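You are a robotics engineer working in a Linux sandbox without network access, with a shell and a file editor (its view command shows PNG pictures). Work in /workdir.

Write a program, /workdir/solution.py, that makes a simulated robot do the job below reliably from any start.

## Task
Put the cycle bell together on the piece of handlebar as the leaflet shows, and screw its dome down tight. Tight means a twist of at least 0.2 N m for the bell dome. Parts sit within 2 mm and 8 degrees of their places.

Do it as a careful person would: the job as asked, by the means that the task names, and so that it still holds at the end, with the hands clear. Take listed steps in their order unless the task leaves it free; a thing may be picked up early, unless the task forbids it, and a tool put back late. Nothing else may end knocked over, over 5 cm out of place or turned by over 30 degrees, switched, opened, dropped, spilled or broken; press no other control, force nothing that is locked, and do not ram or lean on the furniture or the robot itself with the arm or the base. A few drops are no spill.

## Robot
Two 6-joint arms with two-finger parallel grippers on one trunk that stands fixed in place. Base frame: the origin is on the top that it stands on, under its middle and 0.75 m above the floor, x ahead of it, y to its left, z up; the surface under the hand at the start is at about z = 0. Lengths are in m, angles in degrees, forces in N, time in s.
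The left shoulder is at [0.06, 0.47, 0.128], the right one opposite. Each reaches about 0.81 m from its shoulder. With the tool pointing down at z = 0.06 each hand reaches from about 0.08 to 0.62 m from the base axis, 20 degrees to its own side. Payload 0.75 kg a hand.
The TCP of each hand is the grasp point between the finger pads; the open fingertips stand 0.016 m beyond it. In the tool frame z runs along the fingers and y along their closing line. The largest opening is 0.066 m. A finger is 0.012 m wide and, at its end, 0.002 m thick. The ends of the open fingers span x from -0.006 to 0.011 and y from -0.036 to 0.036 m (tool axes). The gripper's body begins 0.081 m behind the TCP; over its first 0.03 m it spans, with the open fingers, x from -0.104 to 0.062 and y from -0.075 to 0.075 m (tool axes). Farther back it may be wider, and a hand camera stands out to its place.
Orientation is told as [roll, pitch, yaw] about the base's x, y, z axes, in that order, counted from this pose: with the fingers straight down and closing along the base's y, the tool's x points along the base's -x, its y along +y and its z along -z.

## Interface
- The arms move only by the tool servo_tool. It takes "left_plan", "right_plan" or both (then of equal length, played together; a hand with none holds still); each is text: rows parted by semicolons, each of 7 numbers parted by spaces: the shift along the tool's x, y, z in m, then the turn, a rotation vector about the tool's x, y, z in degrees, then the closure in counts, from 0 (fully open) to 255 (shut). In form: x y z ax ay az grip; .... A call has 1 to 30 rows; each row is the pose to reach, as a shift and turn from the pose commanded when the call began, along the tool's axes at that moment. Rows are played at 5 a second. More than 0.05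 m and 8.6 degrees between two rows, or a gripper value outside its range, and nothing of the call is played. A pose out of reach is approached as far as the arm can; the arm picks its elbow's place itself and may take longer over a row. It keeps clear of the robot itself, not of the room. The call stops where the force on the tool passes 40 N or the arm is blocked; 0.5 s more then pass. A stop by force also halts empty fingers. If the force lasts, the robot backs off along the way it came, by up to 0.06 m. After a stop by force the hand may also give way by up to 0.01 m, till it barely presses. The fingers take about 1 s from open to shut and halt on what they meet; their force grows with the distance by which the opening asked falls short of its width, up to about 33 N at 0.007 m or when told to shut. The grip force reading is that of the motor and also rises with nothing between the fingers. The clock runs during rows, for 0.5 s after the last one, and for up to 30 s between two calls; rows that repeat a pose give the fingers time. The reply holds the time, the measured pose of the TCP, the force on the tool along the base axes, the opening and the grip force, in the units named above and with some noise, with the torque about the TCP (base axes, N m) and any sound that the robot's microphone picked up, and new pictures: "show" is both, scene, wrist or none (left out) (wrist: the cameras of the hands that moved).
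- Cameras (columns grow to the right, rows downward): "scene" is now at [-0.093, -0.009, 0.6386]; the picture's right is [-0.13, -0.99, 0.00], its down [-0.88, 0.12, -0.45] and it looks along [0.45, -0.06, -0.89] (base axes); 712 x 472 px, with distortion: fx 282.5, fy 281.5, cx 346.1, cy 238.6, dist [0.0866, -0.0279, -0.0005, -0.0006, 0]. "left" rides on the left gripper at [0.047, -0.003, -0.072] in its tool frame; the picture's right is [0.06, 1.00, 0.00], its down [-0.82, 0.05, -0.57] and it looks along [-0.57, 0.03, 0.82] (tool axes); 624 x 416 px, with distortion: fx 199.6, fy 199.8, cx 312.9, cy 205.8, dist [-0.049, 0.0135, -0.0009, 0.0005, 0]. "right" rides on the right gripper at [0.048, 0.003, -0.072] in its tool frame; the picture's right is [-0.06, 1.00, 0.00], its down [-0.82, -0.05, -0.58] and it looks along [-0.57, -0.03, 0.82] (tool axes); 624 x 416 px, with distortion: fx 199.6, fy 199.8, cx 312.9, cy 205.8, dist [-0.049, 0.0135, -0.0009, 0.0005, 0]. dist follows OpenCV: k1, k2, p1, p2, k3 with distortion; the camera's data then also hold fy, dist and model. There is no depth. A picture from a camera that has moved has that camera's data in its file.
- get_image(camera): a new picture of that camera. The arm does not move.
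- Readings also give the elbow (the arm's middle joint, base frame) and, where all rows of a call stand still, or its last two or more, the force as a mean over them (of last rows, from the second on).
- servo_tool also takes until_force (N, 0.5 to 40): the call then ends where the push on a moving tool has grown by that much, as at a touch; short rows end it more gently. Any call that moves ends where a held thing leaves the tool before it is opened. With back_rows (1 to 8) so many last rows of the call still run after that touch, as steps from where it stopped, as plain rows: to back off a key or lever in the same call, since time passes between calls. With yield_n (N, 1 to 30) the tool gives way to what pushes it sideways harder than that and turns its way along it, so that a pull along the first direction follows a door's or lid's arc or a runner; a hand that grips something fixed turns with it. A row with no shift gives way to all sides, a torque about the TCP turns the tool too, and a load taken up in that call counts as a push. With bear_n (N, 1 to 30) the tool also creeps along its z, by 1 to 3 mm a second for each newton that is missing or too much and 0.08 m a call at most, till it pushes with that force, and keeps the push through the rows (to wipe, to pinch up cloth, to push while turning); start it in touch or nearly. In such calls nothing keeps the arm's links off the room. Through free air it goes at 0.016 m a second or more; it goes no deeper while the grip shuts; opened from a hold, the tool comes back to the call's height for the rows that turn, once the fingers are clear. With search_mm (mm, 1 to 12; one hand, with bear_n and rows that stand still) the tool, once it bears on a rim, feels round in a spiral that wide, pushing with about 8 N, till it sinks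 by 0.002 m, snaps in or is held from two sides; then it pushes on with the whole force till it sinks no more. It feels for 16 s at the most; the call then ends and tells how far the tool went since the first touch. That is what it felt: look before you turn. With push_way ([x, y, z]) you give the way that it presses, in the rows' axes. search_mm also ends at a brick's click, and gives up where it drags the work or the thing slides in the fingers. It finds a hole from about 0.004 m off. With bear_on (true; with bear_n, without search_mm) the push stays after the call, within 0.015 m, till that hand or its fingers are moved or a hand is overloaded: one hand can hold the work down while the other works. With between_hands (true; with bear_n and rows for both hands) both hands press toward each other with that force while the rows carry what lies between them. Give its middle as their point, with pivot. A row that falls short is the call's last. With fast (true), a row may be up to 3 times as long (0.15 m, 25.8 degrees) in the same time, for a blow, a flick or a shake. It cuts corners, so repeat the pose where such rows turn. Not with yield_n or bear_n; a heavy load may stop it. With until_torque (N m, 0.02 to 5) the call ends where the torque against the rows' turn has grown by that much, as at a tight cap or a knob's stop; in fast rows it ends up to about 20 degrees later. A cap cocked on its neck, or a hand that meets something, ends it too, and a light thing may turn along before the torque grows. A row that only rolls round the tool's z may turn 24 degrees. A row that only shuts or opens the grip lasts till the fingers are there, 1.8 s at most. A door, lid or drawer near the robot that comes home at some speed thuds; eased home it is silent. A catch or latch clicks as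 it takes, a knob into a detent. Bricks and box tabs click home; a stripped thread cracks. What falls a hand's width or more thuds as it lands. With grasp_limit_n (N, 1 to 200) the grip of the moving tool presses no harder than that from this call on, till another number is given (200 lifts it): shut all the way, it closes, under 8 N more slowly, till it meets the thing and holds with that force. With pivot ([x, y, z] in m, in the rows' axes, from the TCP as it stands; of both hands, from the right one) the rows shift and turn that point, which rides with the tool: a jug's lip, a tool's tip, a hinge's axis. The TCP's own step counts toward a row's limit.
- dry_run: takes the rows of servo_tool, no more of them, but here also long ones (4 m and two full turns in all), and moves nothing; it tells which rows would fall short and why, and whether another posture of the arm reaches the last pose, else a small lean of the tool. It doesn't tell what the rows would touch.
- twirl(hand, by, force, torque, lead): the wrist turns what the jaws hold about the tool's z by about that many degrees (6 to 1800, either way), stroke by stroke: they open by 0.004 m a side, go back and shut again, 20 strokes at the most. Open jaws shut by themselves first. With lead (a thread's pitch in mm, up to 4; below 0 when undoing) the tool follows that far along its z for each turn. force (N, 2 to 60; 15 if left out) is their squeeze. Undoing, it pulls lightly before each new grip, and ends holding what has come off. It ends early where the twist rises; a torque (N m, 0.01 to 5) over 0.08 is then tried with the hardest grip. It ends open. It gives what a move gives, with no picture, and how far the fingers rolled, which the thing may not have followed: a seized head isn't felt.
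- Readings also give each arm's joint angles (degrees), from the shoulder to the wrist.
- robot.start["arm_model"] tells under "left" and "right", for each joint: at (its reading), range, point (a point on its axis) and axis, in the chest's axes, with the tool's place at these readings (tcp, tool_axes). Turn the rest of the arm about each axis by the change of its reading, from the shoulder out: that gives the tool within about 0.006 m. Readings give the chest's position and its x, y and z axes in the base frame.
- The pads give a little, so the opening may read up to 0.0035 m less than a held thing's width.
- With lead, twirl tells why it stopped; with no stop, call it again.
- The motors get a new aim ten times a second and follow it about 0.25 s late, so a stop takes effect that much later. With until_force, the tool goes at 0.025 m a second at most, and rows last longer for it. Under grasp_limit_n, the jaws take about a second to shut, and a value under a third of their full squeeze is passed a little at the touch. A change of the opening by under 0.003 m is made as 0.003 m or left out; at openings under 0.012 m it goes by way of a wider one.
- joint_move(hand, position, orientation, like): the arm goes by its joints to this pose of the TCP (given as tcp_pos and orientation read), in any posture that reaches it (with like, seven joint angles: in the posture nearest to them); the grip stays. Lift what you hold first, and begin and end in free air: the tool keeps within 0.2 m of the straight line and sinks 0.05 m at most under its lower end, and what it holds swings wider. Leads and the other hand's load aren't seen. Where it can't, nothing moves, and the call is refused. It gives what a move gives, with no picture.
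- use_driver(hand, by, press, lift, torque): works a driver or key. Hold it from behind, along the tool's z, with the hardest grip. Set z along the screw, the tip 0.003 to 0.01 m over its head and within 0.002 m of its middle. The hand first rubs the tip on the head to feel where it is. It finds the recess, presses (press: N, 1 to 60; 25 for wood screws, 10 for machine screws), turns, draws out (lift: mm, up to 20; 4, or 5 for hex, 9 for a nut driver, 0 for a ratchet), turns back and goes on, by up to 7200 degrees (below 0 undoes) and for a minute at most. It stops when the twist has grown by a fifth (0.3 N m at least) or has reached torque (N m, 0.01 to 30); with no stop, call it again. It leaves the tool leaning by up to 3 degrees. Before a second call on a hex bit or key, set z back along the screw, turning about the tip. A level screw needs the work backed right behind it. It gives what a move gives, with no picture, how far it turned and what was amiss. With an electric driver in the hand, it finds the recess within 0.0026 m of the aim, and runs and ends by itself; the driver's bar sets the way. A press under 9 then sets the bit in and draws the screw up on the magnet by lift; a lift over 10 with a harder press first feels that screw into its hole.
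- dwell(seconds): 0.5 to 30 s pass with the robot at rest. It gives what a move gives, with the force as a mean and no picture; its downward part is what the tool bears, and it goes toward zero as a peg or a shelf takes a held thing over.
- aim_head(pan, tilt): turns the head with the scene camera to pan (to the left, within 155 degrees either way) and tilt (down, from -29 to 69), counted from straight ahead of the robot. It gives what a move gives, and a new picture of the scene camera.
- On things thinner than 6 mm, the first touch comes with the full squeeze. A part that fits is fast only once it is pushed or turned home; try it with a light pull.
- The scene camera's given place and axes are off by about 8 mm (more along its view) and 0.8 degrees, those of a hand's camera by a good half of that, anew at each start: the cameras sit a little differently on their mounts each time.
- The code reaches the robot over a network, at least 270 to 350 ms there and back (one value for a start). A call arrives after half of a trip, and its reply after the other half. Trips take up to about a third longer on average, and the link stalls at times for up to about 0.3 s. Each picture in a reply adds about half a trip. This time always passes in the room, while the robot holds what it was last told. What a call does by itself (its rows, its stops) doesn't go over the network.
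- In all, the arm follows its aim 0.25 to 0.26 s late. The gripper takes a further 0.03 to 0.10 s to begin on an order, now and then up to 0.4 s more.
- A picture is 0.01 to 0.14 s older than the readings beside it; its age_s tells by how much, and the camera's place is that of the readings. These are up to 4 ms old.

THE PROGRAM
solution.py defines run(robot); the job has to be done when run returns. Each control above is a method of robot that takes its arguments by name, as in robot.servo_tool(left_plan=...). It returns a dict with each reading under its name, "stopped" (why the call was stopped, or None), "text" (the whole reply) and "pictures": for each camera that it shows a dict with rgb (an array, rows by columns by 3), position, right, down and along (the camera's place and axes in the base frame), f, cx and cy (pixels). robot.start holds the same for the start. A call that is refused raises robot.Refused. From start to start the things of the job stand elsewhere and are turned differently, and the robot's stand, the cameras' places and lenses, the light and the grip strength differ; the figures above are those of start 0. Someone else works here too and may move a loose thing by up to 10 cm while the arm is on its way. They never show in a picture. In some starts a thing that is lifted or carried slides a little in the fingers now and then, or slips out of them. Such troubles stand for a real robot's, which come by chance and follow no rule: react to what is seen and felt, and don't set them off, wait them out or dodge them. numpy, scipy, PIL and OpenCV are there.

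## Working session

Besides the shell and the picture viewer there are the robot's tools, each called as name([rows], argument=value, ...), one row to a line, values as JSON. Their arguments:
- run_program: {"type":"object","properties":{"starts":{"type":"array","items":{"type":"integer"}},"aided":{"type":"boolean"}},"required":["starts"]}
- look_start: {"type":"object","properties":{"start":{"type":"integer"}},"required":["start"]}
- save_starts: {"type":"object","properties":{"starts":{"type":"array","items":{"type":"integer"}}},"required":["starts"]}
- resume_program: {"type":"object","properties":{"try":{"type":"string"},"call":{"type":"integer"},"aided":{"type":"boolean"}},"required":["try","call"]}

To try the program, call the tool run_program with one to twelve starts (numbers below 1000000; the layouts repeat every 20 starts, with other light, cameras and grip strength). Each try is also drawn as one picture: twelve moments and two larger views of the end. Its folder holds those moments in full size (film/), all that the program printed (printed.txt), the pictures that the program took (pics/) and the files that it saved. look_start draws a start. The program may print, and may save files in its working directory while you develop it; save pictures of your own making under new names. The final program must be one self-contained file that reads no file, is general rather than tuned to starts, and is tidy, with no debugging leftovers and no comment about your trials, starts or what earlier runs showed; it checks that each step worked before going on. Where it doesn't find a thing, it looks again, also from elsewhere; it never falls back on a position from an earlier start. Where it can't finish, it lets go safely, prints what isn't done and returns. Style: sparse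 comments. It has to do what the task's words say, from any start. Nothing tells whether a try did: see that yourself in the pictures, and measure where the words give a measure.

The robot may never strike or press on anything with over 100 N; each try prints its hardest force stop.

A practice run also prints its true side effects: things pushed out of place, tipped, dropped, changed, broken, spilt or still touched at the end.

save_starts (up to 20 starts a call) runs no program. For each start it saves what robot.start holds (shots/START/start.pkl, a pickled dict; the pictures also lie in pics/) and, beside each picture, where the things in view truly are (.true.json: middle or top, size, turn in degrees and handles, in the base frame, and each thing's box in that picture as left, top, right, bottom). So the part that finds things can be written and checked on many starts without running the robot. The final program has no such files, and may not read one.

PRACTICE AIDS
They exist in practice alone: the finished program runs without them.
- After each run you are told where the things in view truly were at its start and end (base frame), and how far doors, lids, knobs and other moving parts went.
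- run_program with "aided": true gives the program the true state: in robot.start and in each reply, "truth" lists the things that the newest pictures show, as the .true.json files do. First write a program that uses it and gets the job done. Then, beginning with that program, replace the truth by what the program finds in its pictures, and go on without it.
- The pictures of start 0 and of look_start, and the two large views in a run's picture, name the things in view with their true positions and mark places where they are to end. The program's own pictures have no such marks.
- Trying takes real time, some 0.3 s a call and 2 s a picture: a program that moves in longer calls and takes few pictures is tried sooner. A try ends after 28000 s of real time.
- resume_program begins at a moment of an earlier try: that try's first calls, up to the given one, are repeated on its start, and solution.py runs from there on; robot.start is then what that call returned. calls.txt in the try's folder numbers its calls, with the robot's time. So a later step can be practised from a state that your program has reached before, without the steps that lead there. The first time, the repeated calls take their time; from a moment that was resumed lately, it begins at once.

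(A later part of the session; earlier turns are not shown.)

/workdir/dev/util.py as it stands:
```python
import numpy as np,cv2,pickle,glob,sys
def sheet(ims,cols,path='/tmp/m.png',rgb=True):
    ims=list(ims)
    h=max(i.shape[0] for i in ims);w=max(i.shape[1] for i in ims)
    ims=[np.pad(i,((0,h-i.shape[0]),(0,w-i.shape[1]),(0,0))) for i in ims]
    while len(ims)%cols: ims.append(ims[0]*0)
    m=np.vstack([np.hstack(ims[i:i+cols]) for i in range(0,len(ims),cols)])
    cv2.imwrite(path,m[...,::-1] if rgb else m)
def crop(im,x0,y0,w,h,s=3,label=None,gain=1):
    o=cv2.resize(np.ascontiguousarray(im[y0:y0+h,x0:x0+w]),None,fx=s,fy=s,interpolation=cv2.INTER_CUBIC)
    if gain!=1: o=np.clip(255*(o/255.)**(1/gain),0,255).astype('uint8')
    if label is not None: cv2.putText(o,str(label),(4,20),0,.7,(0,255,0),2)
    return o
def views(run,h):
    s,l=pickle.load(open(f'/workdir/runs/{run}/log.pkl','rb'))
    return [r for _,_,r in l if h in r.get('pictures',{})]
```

View /tmp/m.png

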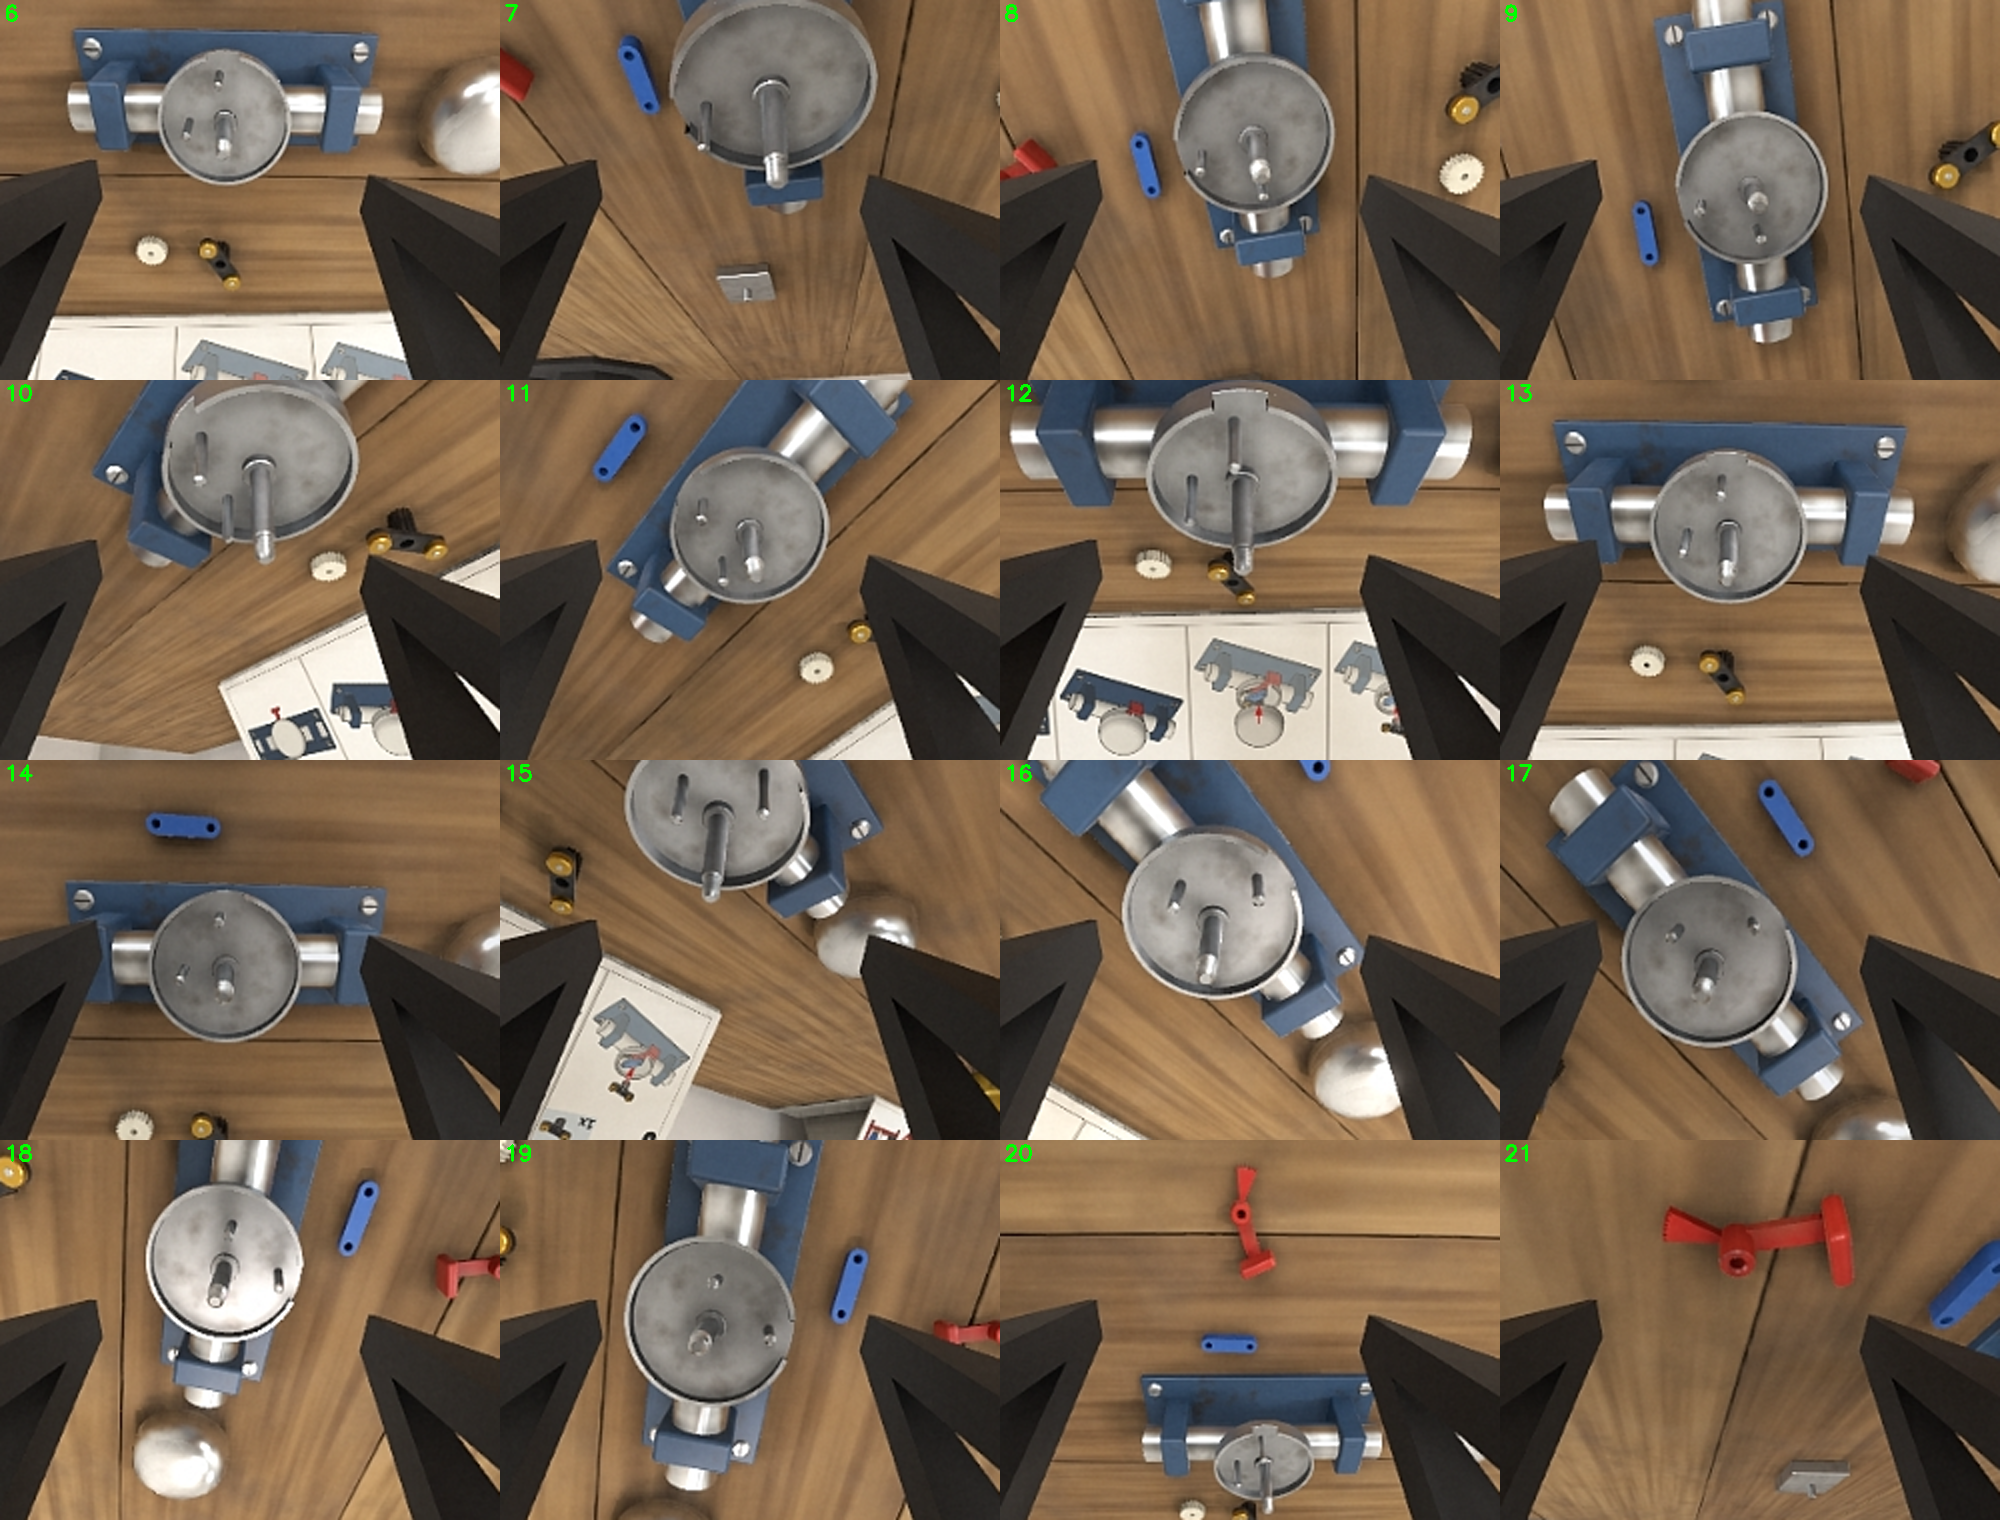

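```bash
cd /workdir; python3 -c "
import sys; sys.path.insert(0,'dev')
from util import *
V=views('006_start8','left');W=views('006_start17','left');X=views('006_start18','right');print(len(W),len(X))
T=[crop(v['pictures']['left']['rgb'],250,75,130,120,3,'a%d'%i) for i,v in enumerate(V) if i in (21,22,23,24,25,27,28)]
T+=[crop(v['pictures']['left']['rgb'],250,75,130,120,3,'b%d'%i) for i,v in enumerate(W) if i in (17,18,20,21,22,23,27,28)]
T+=[crop(v['pictures']['right']['rgb'],250,75,130,120,3,'c%d'%i,1.3) for i,v in enumerate(X) if i in (20,21,22,23,26,30,31,32,33,34)]
sheet(T,5)
sheet([crop(v['pictures']['left']['rgb'],0,0,624,416,1,i,1.6) for i,v in enumerate(V) if i<6],2,'/tmp/m2.png')
"
```

```text
29 41
```

View /tmp/m.png

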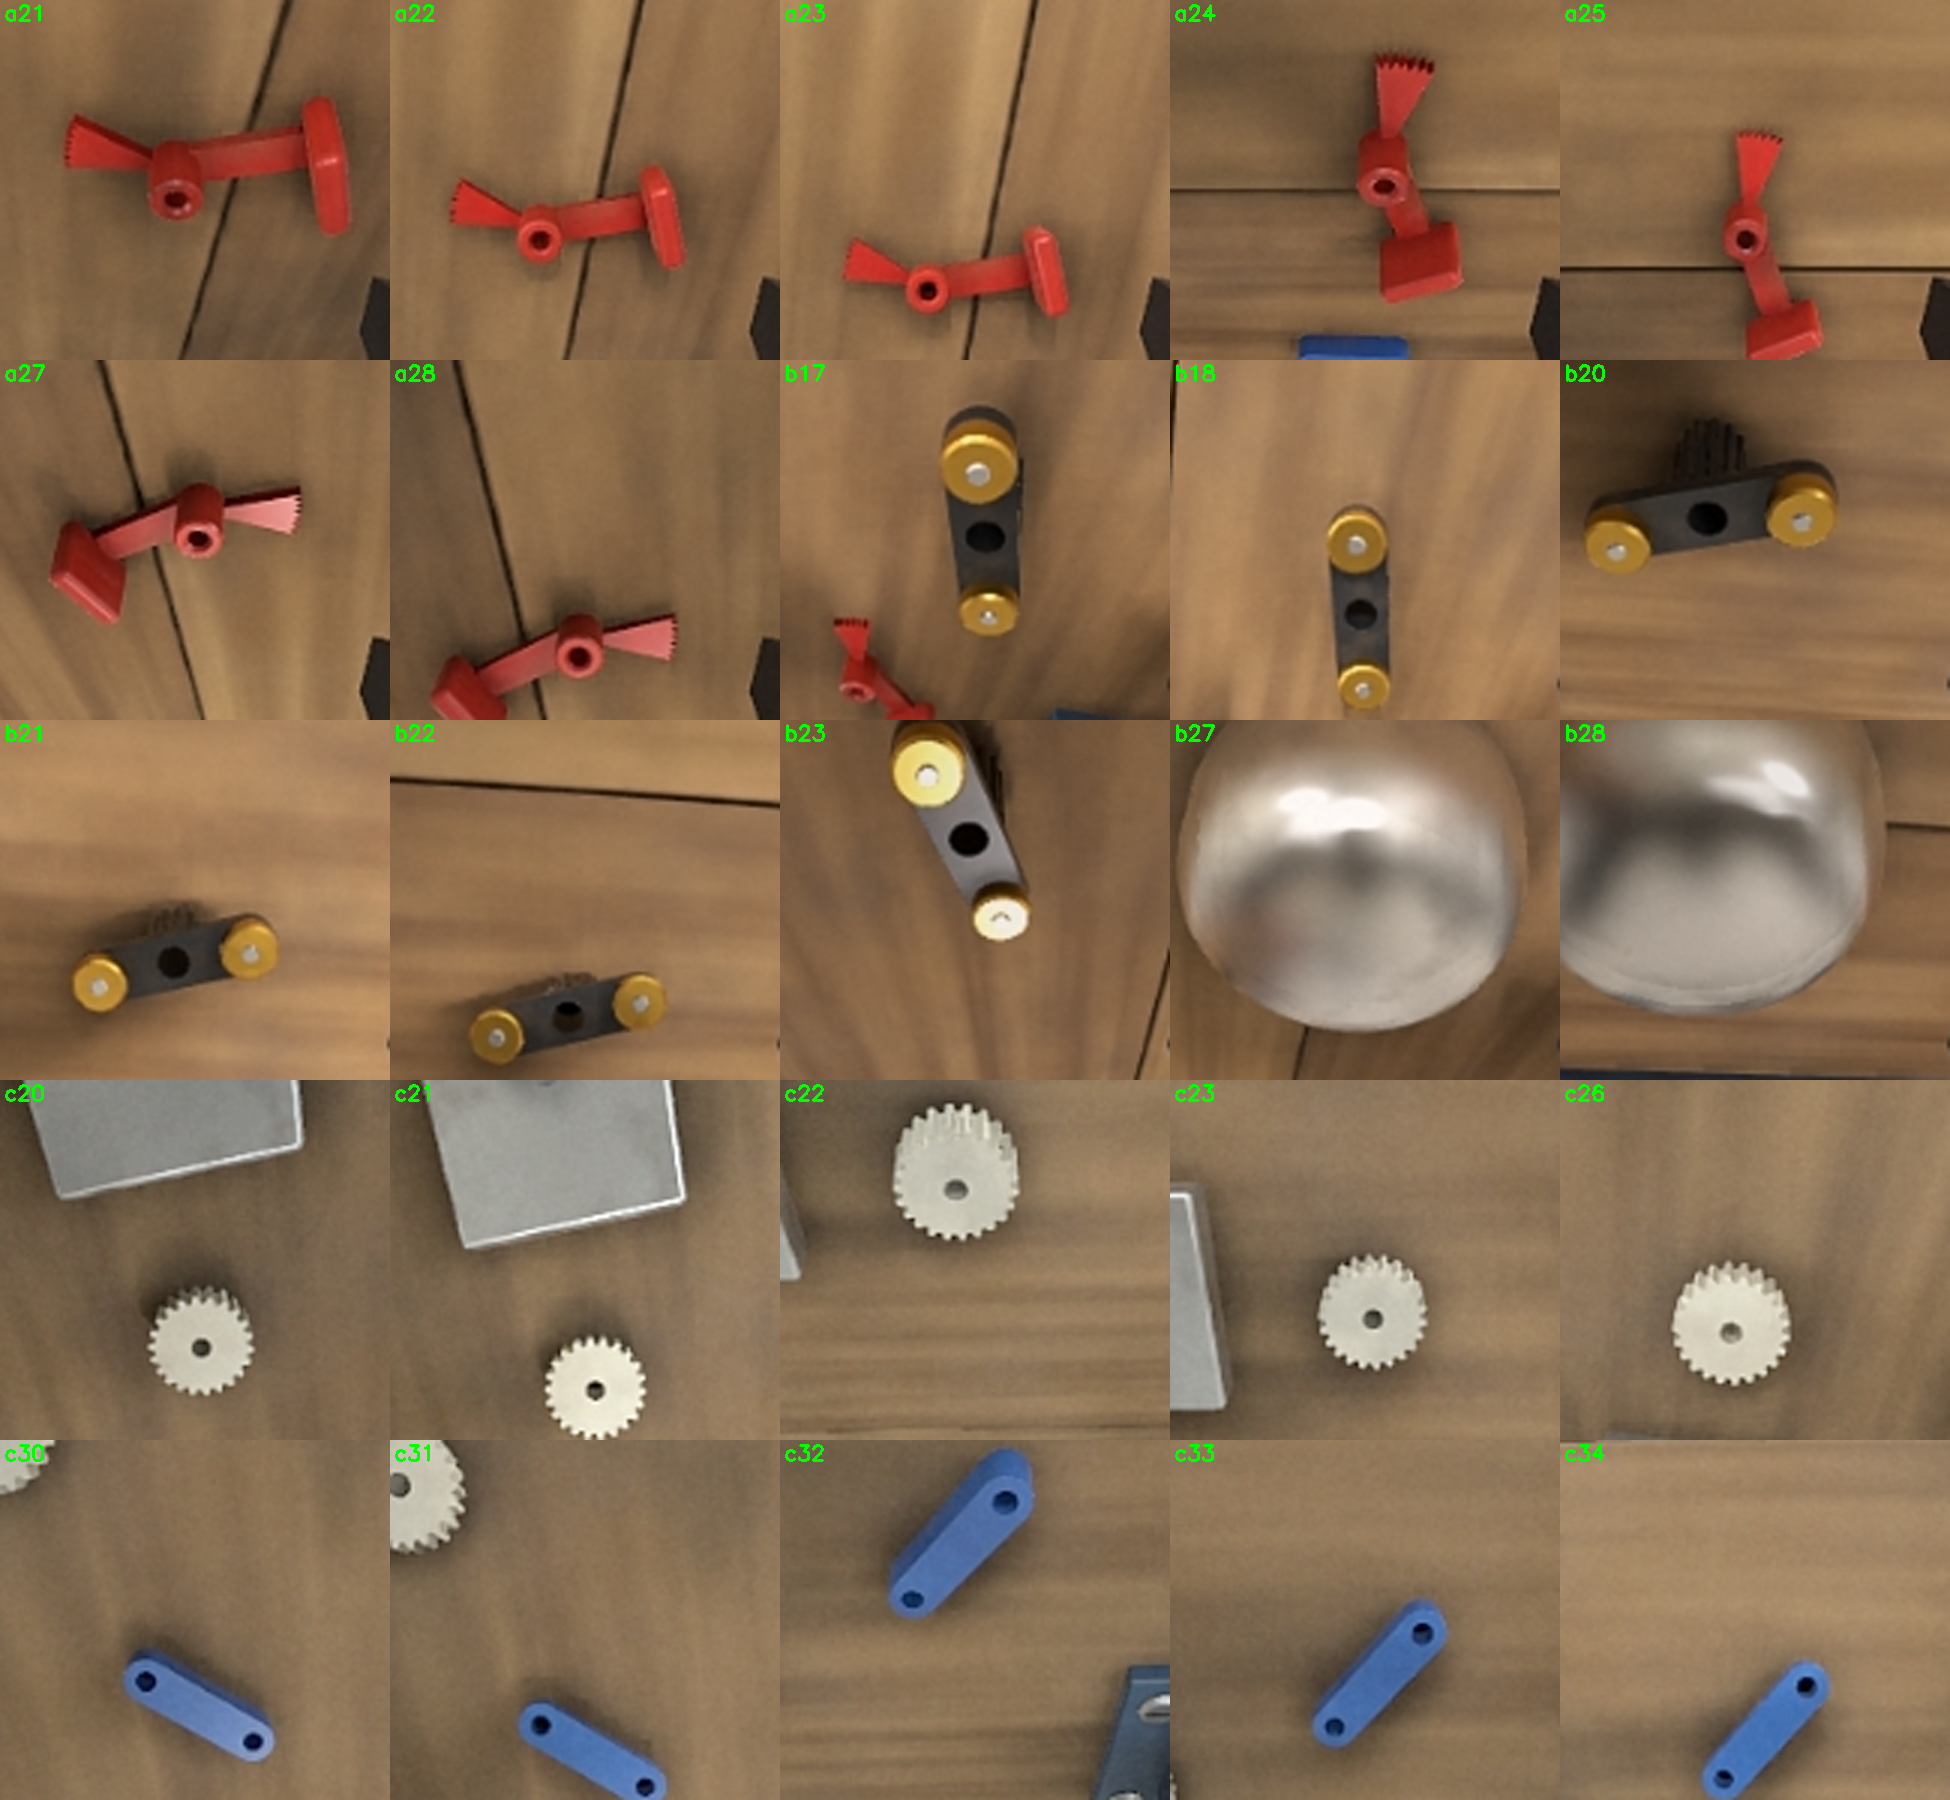

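View /tmp/m2.png

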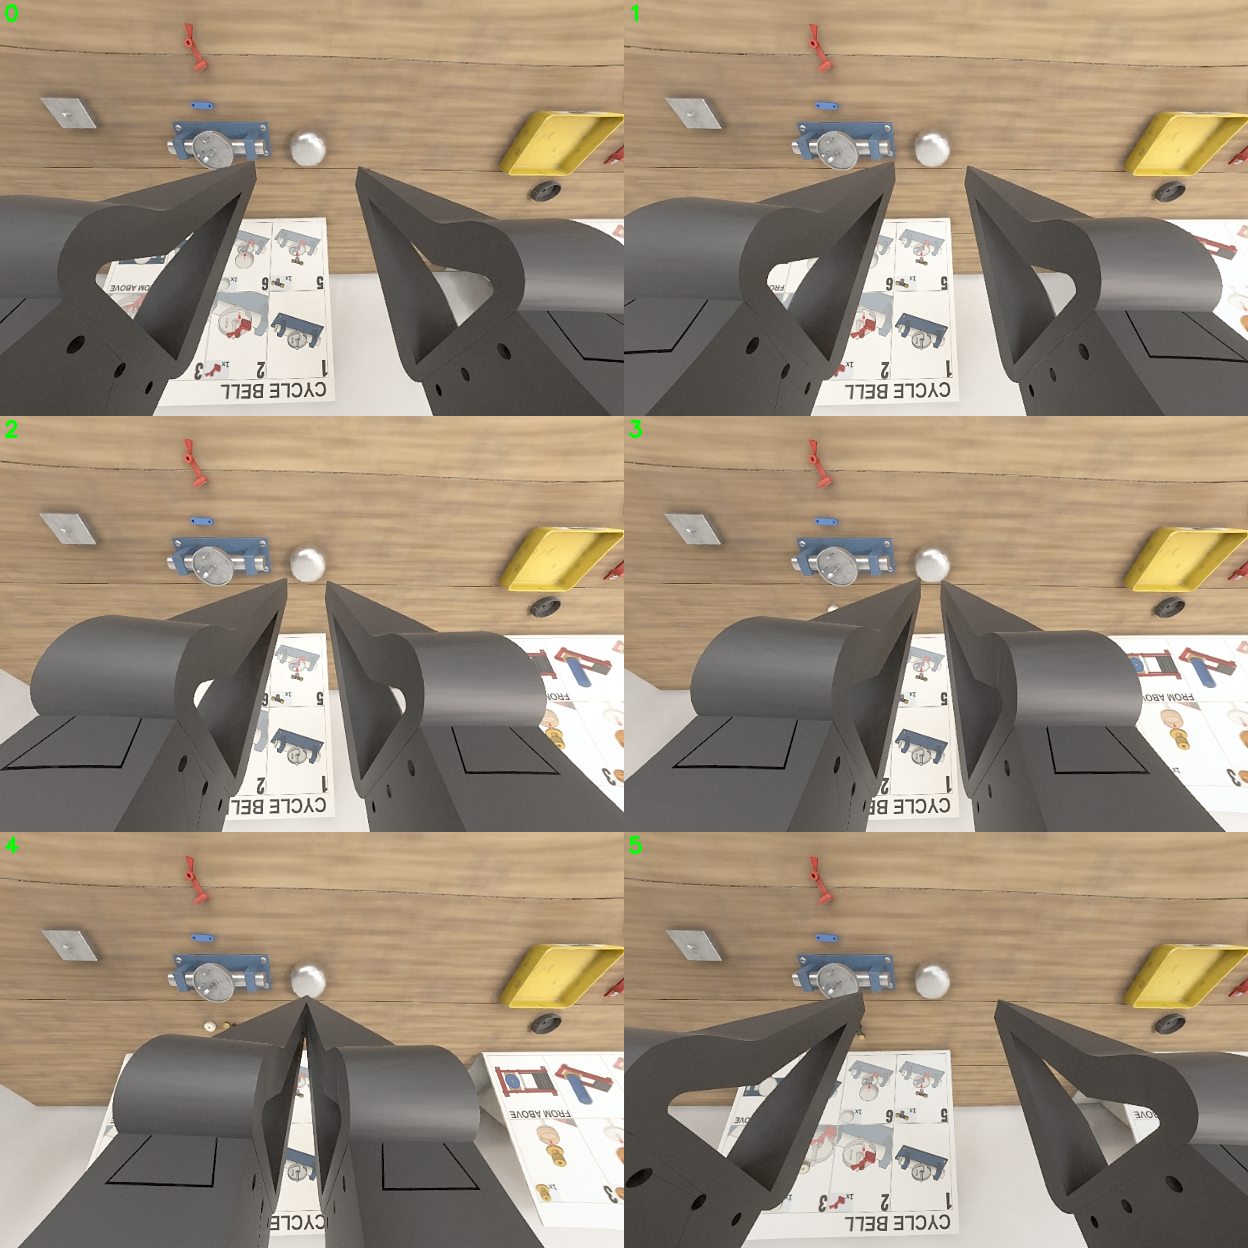

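```bash
cd /workdir; cat >> dev/util.py <<'EOF'
def grid(o,x0,y0,s,step=20):
    o=o.copy()
    for x in range(-(-x0//step)*step,x0+o.shape[1]//s,step):
        X=int((x-x0+.5)*s); cv2.line(o,(X,0),(X,8),(0,255,255),1); cv2.putText(o,str(x),(X-12,20),0,.4,(0,255,255),1)
        for y in range(-(-y0//step)*step,y0+o.shape[0]//s,step): cv2.circle(o,(X,int((y-y0+.5)*s)),1,(0,255,255),-1)
    for y in range(-(-y0//step)*step,y0+o.shape[0]//s,step):
        Y=int((y-y0+.5)*s); cv2.putText(o,str(y),(0,Y+4),0,.4,(0,255,255),1)
    return o
EOF
python3 -c "
import sys; sys.path.insert(0,'dev')
from util import *
V=views('006_start8','left');print([v['left_width'] for v in V[:6]])
sheet([grid(crop(V[i]['pictures']['left']['rgb'],20,140,580,276,3,None,1.8),20,140,3) for i in (24,2)],1)
"
```

```text
[0.0499, 0.0349, 0.0189, 0.0099, 0.0, 0.0656]
```

View /tmp/m.png

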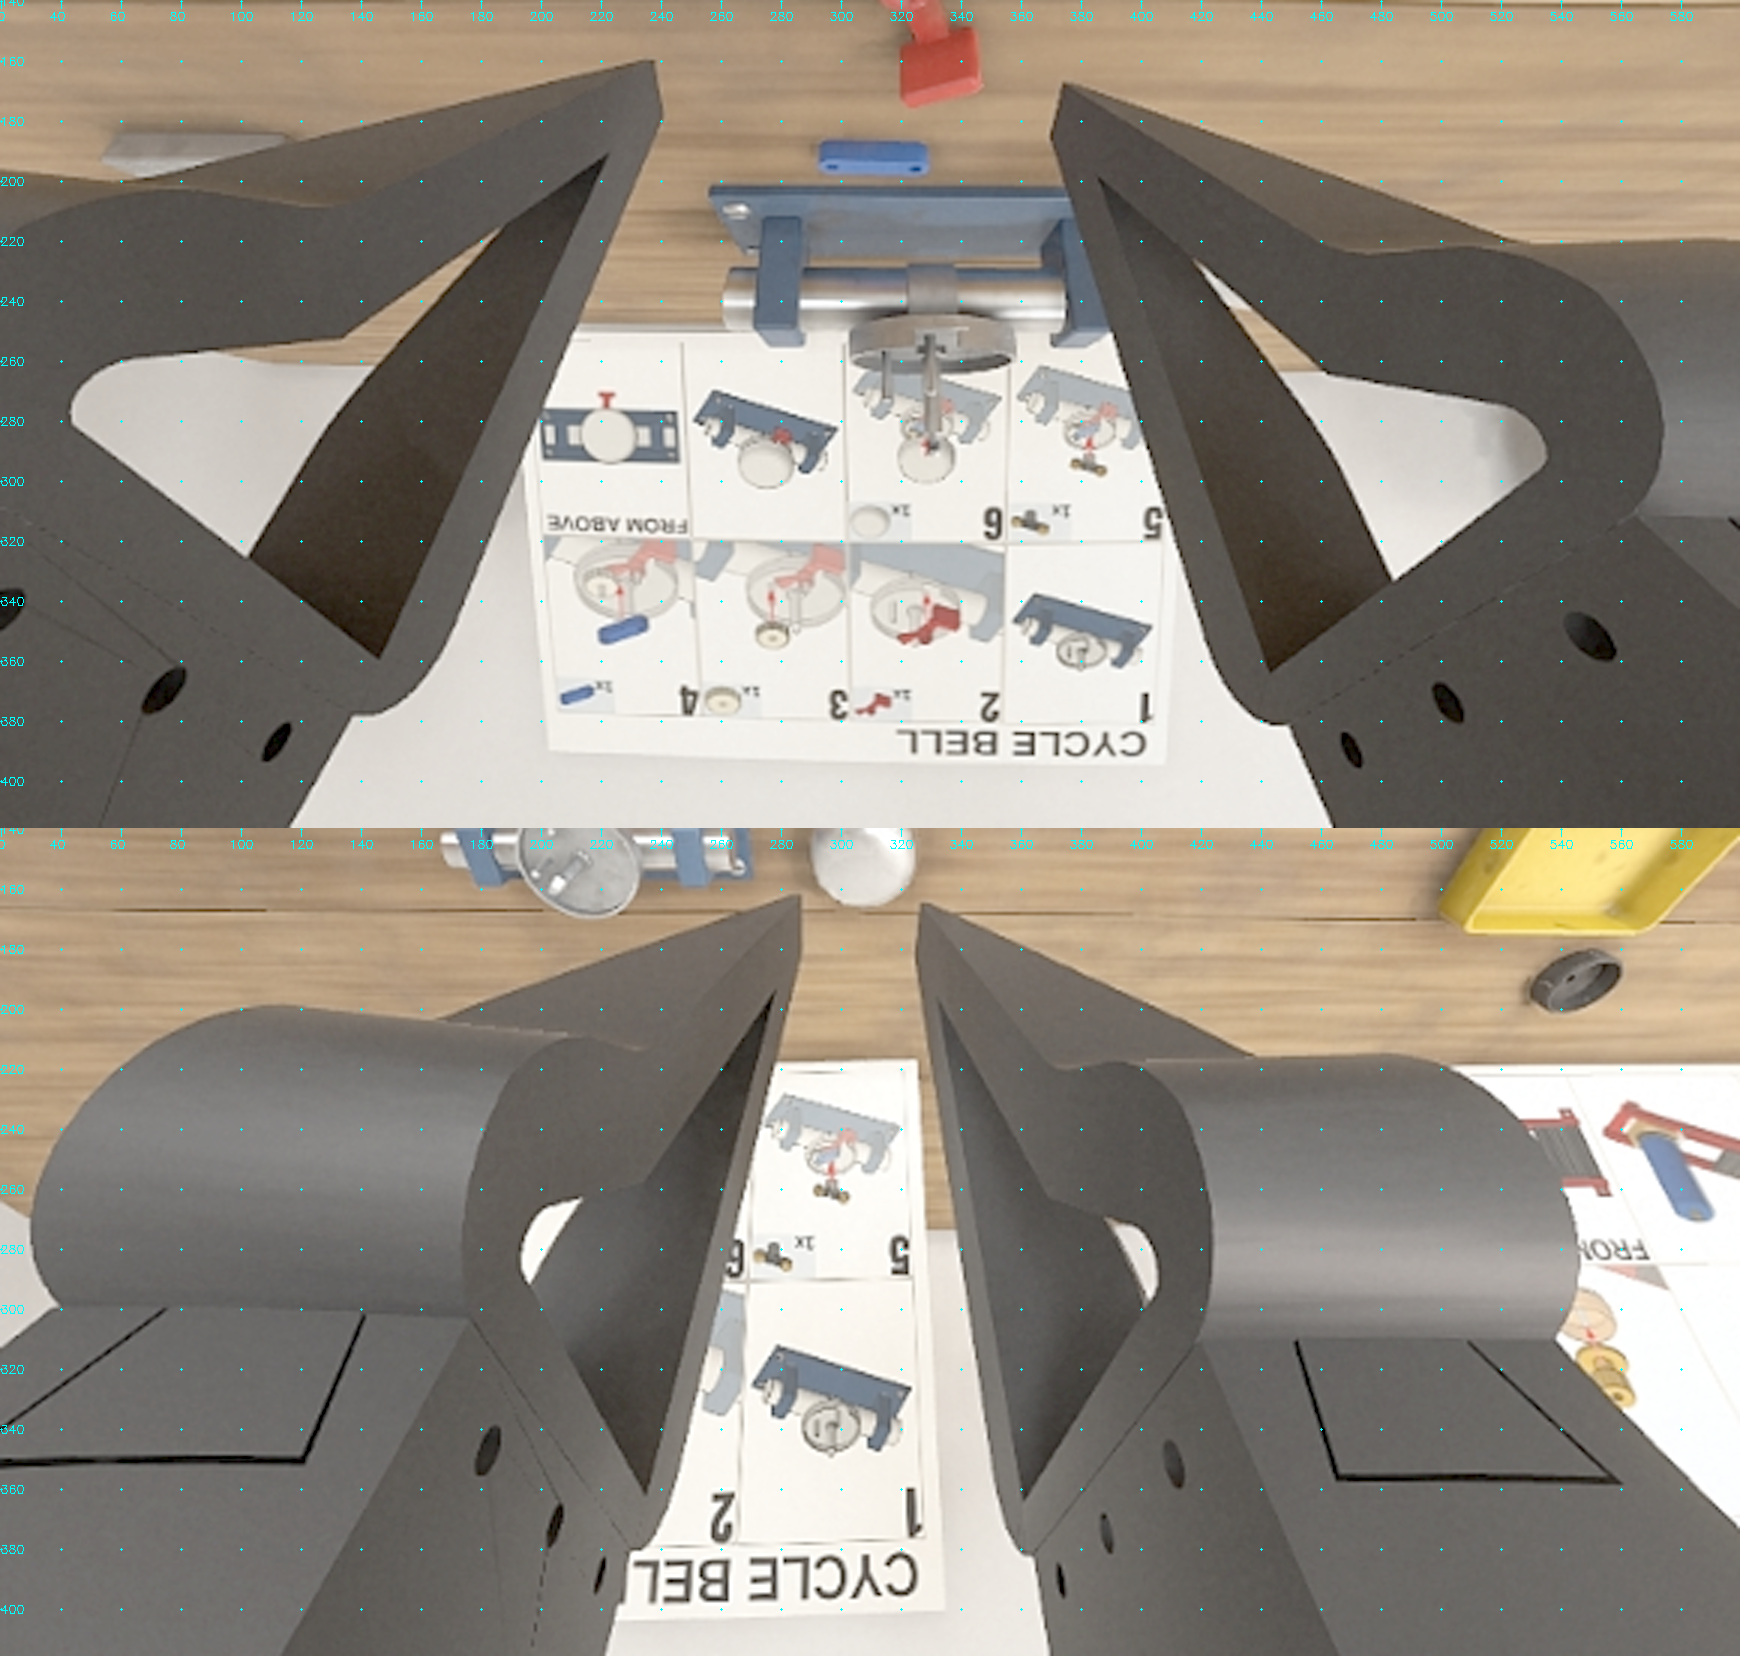

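```bash
cd /workdir; cat > dev/core.py <<'EOF'
import numpy as np, cv2
from scipy.spatial.transform import Rotation as Rot
from scipy.optimize import least_squares
np.set_printoptions(precision=2,suppress=True,linewidth=200)
DOWN=np.diag([-1.,1.,-1.])
def frame(R=None,t=(0,0,0)):
    T=np.eye(4)
    if R is not None: T[:3,:3]=R
    T[:3,3]=t
    return T
def inv(T): return frame(T[:3,:3].T,-T[:3,:3].T@T[:3,3])
def turn(v): return cv2.Rodrigues(np.radians(np.asarray(v,float)))[0]
def twist(v): return frame(turn(v[3:]),v[:3])
def untwist(T): return np.r_[T[:3,3],Rot.from_matrix(T[:3,:3]).as_rotvec(degrees=True)]
def apply(T,P): return np.asarray(P,float)@T[:3,:3].T+T[:3,3]
def unit(v): return v/np.maximum(np.linalg.norm(v,axis=-1,keepdims=True),1e-12)
def read_tool(r,h): return frame(Rot.from_euler('xyz',r[h+'_orientation'],degrees=True).as_matrix()@DOWN,np.array(r[h+'_tcp_pos'])*1000)
class Picture:
    def __init__(s,p):
        s.rgb=np.asarray(p['rgb'],np.float32)
        s.f=np.array([p['f'],p.get('fy',p['f'])]); s.c=np.array([p['cx'],p['cy']]); s.dist=np.array(p.get('dist',np.zeros(5)),float)
        u,_,vt=np.linalg.svd(np.array([p['right'],p['down'],p['along']]).T)
        s.given=frame(u@vt,np.array(p['position'])*1000)
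    def project(s,P):
        z=np.maximum(P[...,2],1e-3); x=P[...,0]/z; y=P[...,1]/z
        r=np.minimum(x*x+y*y,4); k1,k2,p1,p2,k3=s.dist; g=1+r*(k1+r*(k2+r*k3))
        return np.stack([x*g+2*p1*x*y+p2*(r+2*x*x),y*g+p1*(r+2*y*y)+2*p2*x*y],-1)*s.f+s.c
    def rays(s,uv):
        K=np.array([[s.f[0],0,s.c[0]],[0,s.f[1],s.c[1]],[0,0,1]])
        n=cv2.undistortPoints(np.asarray(uv,float).reshape(-1,1,2),K,s.dist)[:,0]
        return np.c_[n,np.ones(len(n))]
def nominal_mount(h):
    s=1 if h=='left' else -1
    x=np.array([.06*s,.9982,0]); z=np.array([-.574,.0345*s,.8182]); z=unit(z-x*(x@z))
    return frame(np.array([x,np.cross(z,x),z]).T,[47.5,-2.8*s,-72])
EOF
cat > /tmp/t.py <<'EOF'
import sys; sys.path.insert(0,'dev')
from core import *; from util import *
V=views('006_start8','left');pic=Picture(V[0]['pictures']['left'])
D={'P1':[(237.5,159.5),(374,167.3),(286,162),(327,164.5)],'P2':[(240.7,179),(370,186),(286.7,182),(325,184)],
'P3':[(222.5,190.5),(385.7,198),(278.5,193.5),(331.5,196.5)],'P4':[(146,359),(443,363.5),(235.3,362),(360.7,363)],
'P5':[(137,378),(449.5,381),(229.5,380.3),(364.5,381.7)],'P6':[(133.5,252),(462,264),(233,258.5),(368.5,263)],
'H1':[(112,387),(470,389.3),(219.5,389),(373.3,390)],'H2':[(74.5,369.7),(502.5,373.7),(204.7,371.7),(388.5,374.3)],
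'W1':[(102,325),(484,333),None,None],'C':[None,(565,312),(176,303),(419,311)]}
def res(x):
    M=nominal_mount('left')@twist(x[:6]);r=[x[:3]/3,x[3:6]/.4]
    for i,(k,o) in enumerate(D.items()):
        p=x[6+3*i:9+3*i]
        for u,s,w in zip(o,(-1,1,-1,1),(65.6,65.6,18.9,18.9)):
            if u: r.append((pic.project(apply(inv(M),[p[0],s*(p[1]+w/2),p[2]]))-u)/.5)
        r.append((p-[0,0,-20])/1000)
    return np.concatenate(r)
f=least_squares(res,np.r_[np.zeros(6),np.tile([0,0,-10],len(D))]);print(f.x[:6],np.std(f.fun))
for k,p in zip(D,f.x[6:].reshape(-1,3)):print(k,p)
EOF
python3 /tmp/t.py
```

```text
[ 2.9   0.14  0.1  -0.02  0.26  0.33] 0.6359401216224133
P1 [ 8.72  0.51 18.88]
P2 [-1.44  0.32 17.88]
P3 [ 3.14  1.67 -0.9 ]
P4 [-16.76   7.32 -53.81]
P5 [-18.63   8.07 -57.29]
P6 [ 10.51   6.37 -41.53]
H1 [-11.71   7.96 -60.37]
H2 [  0.52   7.94 -60.43]
W1 [ -6.36  15.8  -50.26]
C [ 19.45   8.01 -57.56]
```

```bash
cd /workdir; cat >> dev/core.py <<'EOF'

DARK=np.array([-1,-1,-1.])/3; LIGHT=-DARK; BLUE=np.array([-1,0,1.]); RED=np.array([1,-1.2,0.])*.8; PALE=np.array([0,.2,.8]); BRASS=np.array([.6,.5,-1.1])*.8
COUNTS=None
def count(n):
    if COUNTS is None: return n
    if COUNTS[0]==len(COUNTS[1]): COUNTS[1].append(n)
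    COUNTS[0]+=1
    return COUNTS[1][COUNTS[0]-1]
def circle(r,x=0,y=0,n=32,a0=0,a1=360):
    a=np.radians(np.linspace(a0,a1,n,endpoint=a1-a0<360)); return np.c_[x+r*np.cos(a),y+r*np.sin(a)]
def box(x0,x1,y0,y1): return np.array([[x0,y0],[x1,y0],[x1,y1],[x0,y1]],float)
def stadium(half,r): return np.r_[circle(r,half,0,11,-90,90),circle(r,-half,0,11,90,270)]
ALONG_Y=np.array([[1.,0,0],[0,0,-1],[0,1,0]])
class Shape:
    """Convex prisms that hide things, and edge samples to be looked for in a picture."""
    def __init__(s,step=1.5): s.step=step; s.solids=[]; s.rows=[]; s.tags=[]
    def line(s,a,b,n1,n2,cue,weight=1.,signed=True,kind=0,owner=-1,tag=''):
        a=np.asarray(a,float);b=np.asarray(b,float);L=np.linalg.norm(b-a)
        n=count(max(1,int(round(L/s.step))))
        for t in (np.arange(n)+.5)/n:
            s.rows.append(np.r_[a+t*(b-a),(b-a)/L,n1,n2,cue,weight*min(1,L/n/s.step),signed,kind,owner]); s.tags.append(tag)
    def prism(s,poly,z0,z1,cue=None,axes=np.eye(3),weight=1.,signed=True,ends=(0,1),sides=True,tag=''):
        e=np.roll(poly,-1,0)-poly; N=np.c_[unit(np.c_[e[:,1],-e[:,0]]),np.zeros(len(e))]@axes.T
        lo,hi=[np.c_[poly,np.full(len(e),z)]@axes.T for z in (z0,z1)]; up=axes[:,2]
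        s.solids.append((np.r_[N,[up,-up]],np.r_[(N*lo).sum(1),z1,-z0],np.r_[lo,hi]))
        if cue is None: return
        k=dict(cue=cue,weight=weight,signed=signed,owner=len(s.solids)-1,tag=tag)
        for i in range(len(e)):
            j=(i+1)%len(e)
            if 0 in ends: s.line(lo[i],lo[j],N[i],-up,**k)
            if 1 in ends: s.line(hi[i],hi[j],N[i],up,**k)
            if sides: s.line(lo[i],hi[i],N[i],N[i-1],**k)
    def ring(s,poly,z,cue,weight=1.,signed=True,closed=True,tag=''):
        P=np.c_[poly,np.full(len(poly),z)]
        for a,b in list(zip(P,np.roll(P,-1,0)))[:None if closed else -1]:
            s.line(a,b,unit(np.cross(b-a,[0,0,1])),[0,0,1],cue,weight,signed,1,tag=tag)
    def done(s):
        r=np.array(s.rows); s.P,s.T,s.n1,s.n2,s.cue=[r[:,i:i+3] for i in range(0,15,3)]
        s.weight,s.signed,s.kind,s.owner=r[:,15:].T; s.tags=np.array(s.tags); return s
    def hides(s,eye,P,owner=None,shrink=.3):
        hid=np.zeros(len(P),bool); d=P-eye
        for i,(N,c,V) in enumerate(s.solids):
            den=d@N.T; den[abs(den)<1e-9]=1e-9; t=(c-shrink-N@eye)/den
            h=np.where(den<0,t,0).max(1)<np.where(den>0,t,1).min(1).clip(None,1)
            hid|=h if owner is None else h&(owner!=i)
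        return hid
    def visible(s,eye):
        v=eye-s.P; a=(v*s.n1).sum(1)>0; b=(v*s.n2).sum(1)>0
        i=np.flatnonzero(np.where(s.kind==0,a!=b,b|(s.kind==2)))
        i=i[~s.hides(eye,s.P[i],s.owner[i])]
        out=np.where(s.kind[i,None]==0,s.n1[i]+s.n2[i],s.n1[i])
        side=unit(np.cross(s.T[i],v[i])); side*=np.sign((side*out).sum(1))[:,None]
        return i,side
def sample(img,uv):
    return cv2.remap(img,uv.astype(np.float32),None,cv2.INTER_CUBIC,borderMode=cv2.BORDER_REPLICATE)
def outline(pic,shape,T,blocked=None):
    """Visible edge samples of a shape whose pose in the camera is T: indices, pixels, outward normals."""
    i,side=shape.visible(inv(T)[:3,3]); P=apply(T,shape.P[i]); uv=pic.project(P)
    t=unit(pic.project(apply(T,shape.P[i]+.1*shape.T[i]))-uv); n=np.c_[t[:,1],-t[:,0]]
    n*=np.sign((n*(pic.project(apply(T,shape.P[i]+.1*side))-uv)).sum(1))[:,None]
    h,w=pic.rgb.shape[:2]
    ok=(P[:,2]>15)&(uv>4).all(1)&(uv<[w-5,h-5]).all(1)&(abs(P[:,:2])<2*P[:,2:]).all(1)
    if blocked is not None: ok[ok]=~blocked[tuple(np.round(uv[ok,::-1]).astype(int).T)]
    return i[ok],uv[ok],n[ok]
def responses(pic,shape,i,uv,n,reach):
    s=np.arange(-reach-1.5,reach+1.6,.5); t=np.c_[-n[:,1],n[:,0]]
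    prof=sum(sample(pic.rgb,(uv+k*t)[:,None]+s[:,None]*n[:,None]) for k in (-.8,0,.8))/3
    v=(prof*shape.cue[i,None]).sum(2); d=(v[:,:-4]+v[:,1:-3]-v[:,3:-1]-v[:,4:])/2
    return s[2:-2],np.where(shape.signed[i,None]>0,d,abs(d))
def match(pic,shape,T,reach,blocked=None,floor=4):
    i,uv,n=outline(pic,shape,T,blocked)
    if len(i)==0: return i,uv,n,np.zeros(0),0
    s,d=responses(pic,shape,i,uv,n,reach); m=d[:,1:-1]
    score=np.where((m>=d[:,:-2])&(m>d[:,2:])&(m>floor),np.sqrt(abs(m))/(1+(s[1:-1]/reach)**2),0)
    k=score.argmax(1); r=np.arange(len(i)); a,b,c=d[r,k],d[r,k+1],d[r,k+2]
    off=s[k+1]+.25*(a-c)/np.minimum(a-2*b+c,-1e-6); ok=score[r,k]>0
    w=shape.weight[i]*b*b/(b*b+100)
    return i[ok],(uv+off[:,None]*n)[ok],n[ok],w[ok],shape.weight[i].sum()
def draw(pic,shape,T,x0,y0,w,h,s,blocked=None,reach=None,im=None,col=(0,255,0)):
    import util
    if im is None: im=util.crop(np.clip(pic.rgb,0,255).astype('uint8'),x0,y0,w,h,s,gain=1.2)
    for u in outline(pic,shape,T,blocked)[1]: cv2.circle(im,tuple(np.round((u-[x0,y0]+.5)*s*8-4).astype(int).tolist()),6,col,-1,cv2.LINE_AA,3)
    if reach:
        for u in match(pic,shape,T,reach,blocked)[1]: cv2.circle(im,tuple(np.round((u-[x0,y0]+.5)*s*8-4).astype(int).tolist()),6,(255,0,255),-1,cv2.LINE_AA,3)
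    return im
EOF
cat > dev/fingers.py <<'EOF'
import sys; sys.path.insert(0,'/workdir/dev')
import core
from core import *; from util import *
def fingers(V,w):
    s=Shape(1.)
    V=np.reshape(V,(-1,3))
    for sg in (-1,1):
        Q=(V+[0,w/2,0])*[1,sg,1]
        for a,b,out in ((0,1,(1,.5,.3)),(2,3,(0,-1,1)),(3,4,(-1,-1,0)),(4,5,(-1,-1,0)),(6,7,(-1,-1,0))):
            s.line(Q[a],Q[b],np.array(out)*[1,sg,1],[0,0,0],DARK,kind=2,tag='%d'%a)
    return s.done()
def shift_search(pic,shape,T,R=14):
    i,uv,n=outline(pic,shape,T); s,d=responses(pic,shape,i,uv,n,R*1.5)
    g=np.mgrid[-R:R+1,-R:R+1].reshape(2,-1).T
    k=np.clip(np.round((g@n.T-s[0])*2).astype(int),0,len(s)-1)
    sc=np.tanh(d/15)[np.arange(len(i)),k].mean(1)
    return g[sc.argmax()],sc.max()
if __name__=='__main__':
    V=views('006_start8','left');pic=Picture(V[0]['pictures']['left'])
    M=nominal_mount('left')@twist([2.9,.14,.1,-.02,.26,.33])
    # initial lines by two-view intersection
    D=[[(232,161),(378.5,169),(283,163.3),(329,165.6)],[(120,186.5),(485,206),(210,188),(392,196)],
       [(237.8,161),(373.8,168.5),(286,163),(327,165.5)],[(240.7,179),(370,186),(286.7,182),(325,184)],
       [(203,267),(398,273),(264.5,270),(339,272)],[(171,345),(420,349),(247,348),(353,350)],
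       [(134,384),(452,387),(228,386),(365.5,387.5)],[(120,408),(462,410),(224,409),(368.5,411)]]
    X=[]
    for o in D:
        f=least_squares(lambda p:np.concatenate([pic.project(apply(inv(M),[p[0],s*(p[1]+w/2),p[2]]))-u for u,s,w in zip(o,(-1,1,-1,1),(65.6,65.6,18.9,18.9))]),[0,0,-10]);X.append(f.x);print(f.x,f.cost)
    X=np.array(X)
    cams=[]
    for run,h in (('006_start8','left'),('006_start17','left'),('006_start18','right')):
        cams.append((h,[(Picture(v['pictures'][h]),v[h+'_width']*1000) for k,v in enumerate(views(run,h)) if k in (0,1,2,3,5,10,15,22)]))
    for s in range(20):
        d=pickle.load(open(f'/workdir/shots/{s}/start.pkl','rb'))
        for h in('left','right'): cams.append((h,[(Picture(d['pictures'][h]),d[h+'_width']*1000)]))
    E=np.zeros((len(cams),6))
    for c,(h,L) in enumerate(cams):
        pic,w=L[-1]; sh=fingers(X,w); keep=np.isin(sh.tags,['0','2','3']); sh.weight=sh.weight*keep
        sh.rows=[r for r,k in zip(sh.rows,keep) if k]; sh.tags=list(sh.tags[keep]); sh.done()
        g,sc=shift_search(pic,sh,inv(nominal_mount(h)),20); E[c,:2]=-g*.42
    def rowsfor(sh,h,e,pic,m): 
        i,uv,n,w,_=m; return ((pic.project(apply(inv(nominal_mount(h)@twist(e)),sh.P[i]))-uv)*n).sum(1)
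    for it,reach in enumerate((10,8,6,4,3,3,2,2,2,2)):
        N=X.size+E.size; H=np.zeros((N,N)); g=np.zeros(N); rms=[]
        for c,(h,L) in enumerate(cams):
            for pic,w in L:
                core.COUNTS=[0,[]]; sh=fingers(X,w)
                m=match(pic,sh,inv(nominal_mount(h)@twist(E[c])),reach); r=rowsfor(sh,h,E[c],pic,m)
                J=np.zeros((len(r),N))
                for k in range(6): J[:,X.size+6*c+k]=(rowsfor(sh,h,E[c]+np.eye(6)[k]*.01,pic,m)-r)/.01
                if it>2:
                  for k in range(X.size):
                    core.COUNTS[0]=0; J[:,k]=(rowsfor(fingers(X.ravel()+np.eye(X.size)[k]*.01,w),h,E[c],pic,m)-r)/.01
                W=m[3]/(1+(r/(reach/5))**2); H+=J.T@(J*W[:,None]); g+=J.T@(W*r); rms.append(np.median(abs(r)))
        pw=np.tile([1/2.5**2]*3+[1/.3**2]*3,len(cams))*.5
        H+=np.diag(np.r_[np.full(X.size,.05),pw]); g[X.size:]+=pw*E.ravel()
        dx=-np.linalg.solve(H,g); X=X+dx[:X.size].reshape(-1,3); E=E+dx[X.size:].reshape(-1,6); print(it,np.median(rms),np.max(rms))
    core.COUNTS=None
    print(X);print(E[:3]);print(E[3::2].mean(0),E[4::2].mean(0),E[3:].std(0)); print(np.array(rms))
    pickle.dump((X,E),open('/workdir/dev/fingers.pkl','wb'))
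    sheet([draw(cams[c][1][k][0],fingers(X,cams[c][1][k][1]),inv(nominal_mount(cams[c][0])@twist(E[c])),90,140,440,276,2) for c,k in ((0,2),(2,6),(5,0),(26,0))],2)
EOF
time python3 dev/fingers.py
```

```text
[10.17  1.14 13.87] 0.803159344675042
[ 21.97  12.83 -30.83] 27.821364834121372
[ 8.04  0.56 19.06] 0.23980423307470328
[-1.43  0.32 17.89] 0.3687747159215286
[-16.48   4.78 -24.34] 0.13158722833037192
[-26.11   7.56 -47.32] 3.4947465344333835
[-18.83   8.13 -58.42] 0.4051936628762055
[-18.     7.59 -62.78] 2.093786705581887
0 1.388177657293364 5.008716974543228
1 0.25303631124997805 2.1661740468970505
2 0.2103304694169496 1.244237270063105
3 0.1975012303111457 1.13325533539556
4 0.09081272370236955 0.27196820950179545
5 0.06944980852013247 0.2304032324399093
6 0.07001237157703427 0.21381418980442252
7 0.06888221000253396 0.22382895636058164
8 0.06929258975504665 0.2305085829049695
9 0.06849384706553704 0.23478649561301218
[[  8.42   2.65  13.85]
 [ 17.04  21.64 -29.53]
 [  8.41   0.04  15.78]
 [ -1.76  -0.08  15.58]
 [-16.89   4.16 -25.75]
 [-25.     6.42 -47.99]
 [-19.63   7.96 -58.4 ]
 [-19.41   7.86 -62.86]]
[[ 2.37  2.03 -1.18 -0.2   0.58  0.24]
 [-0.55  2.77  3.17 -0.43  0.46 -0.6 ]
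 [ 1.56  3.77  7.8  -0.01 -0.06  0.27]]
[-0.62 -0.32 -0.83  0.03  0.22  0.03] [ 0.35 -0.16  0.31 -0.01 -0.16  0.17] [2.79 2.45 3.67 0.26 0.45 0.42]
[0.09 0.09 0.11 0.11 0.06 0.07 0.07 0.07 0.07 0.07 0.08 0.1  0.06 0.07 0.07 0.06 0.07 0.08 0.19 0.13 0.06 0.07 0.06 0.06 0.06 0.1  0.07 0.06 0.06 0.07 0.05 0.11 0.08 0.06 0.1  0.07 0.06 0.23 0.17
 0.05 0.07 0.06 0.06 0.06 0.07 0.06 0.07 0.08 0.07 0.06 0.06 0.07 0.06 0.08 0.08 0.14 0.07 0.08 0.07 0.07 0.08 0.06 0.07 0.06]
real	1m4.494s
user	1m46.200s
sys	0m0.692s
```

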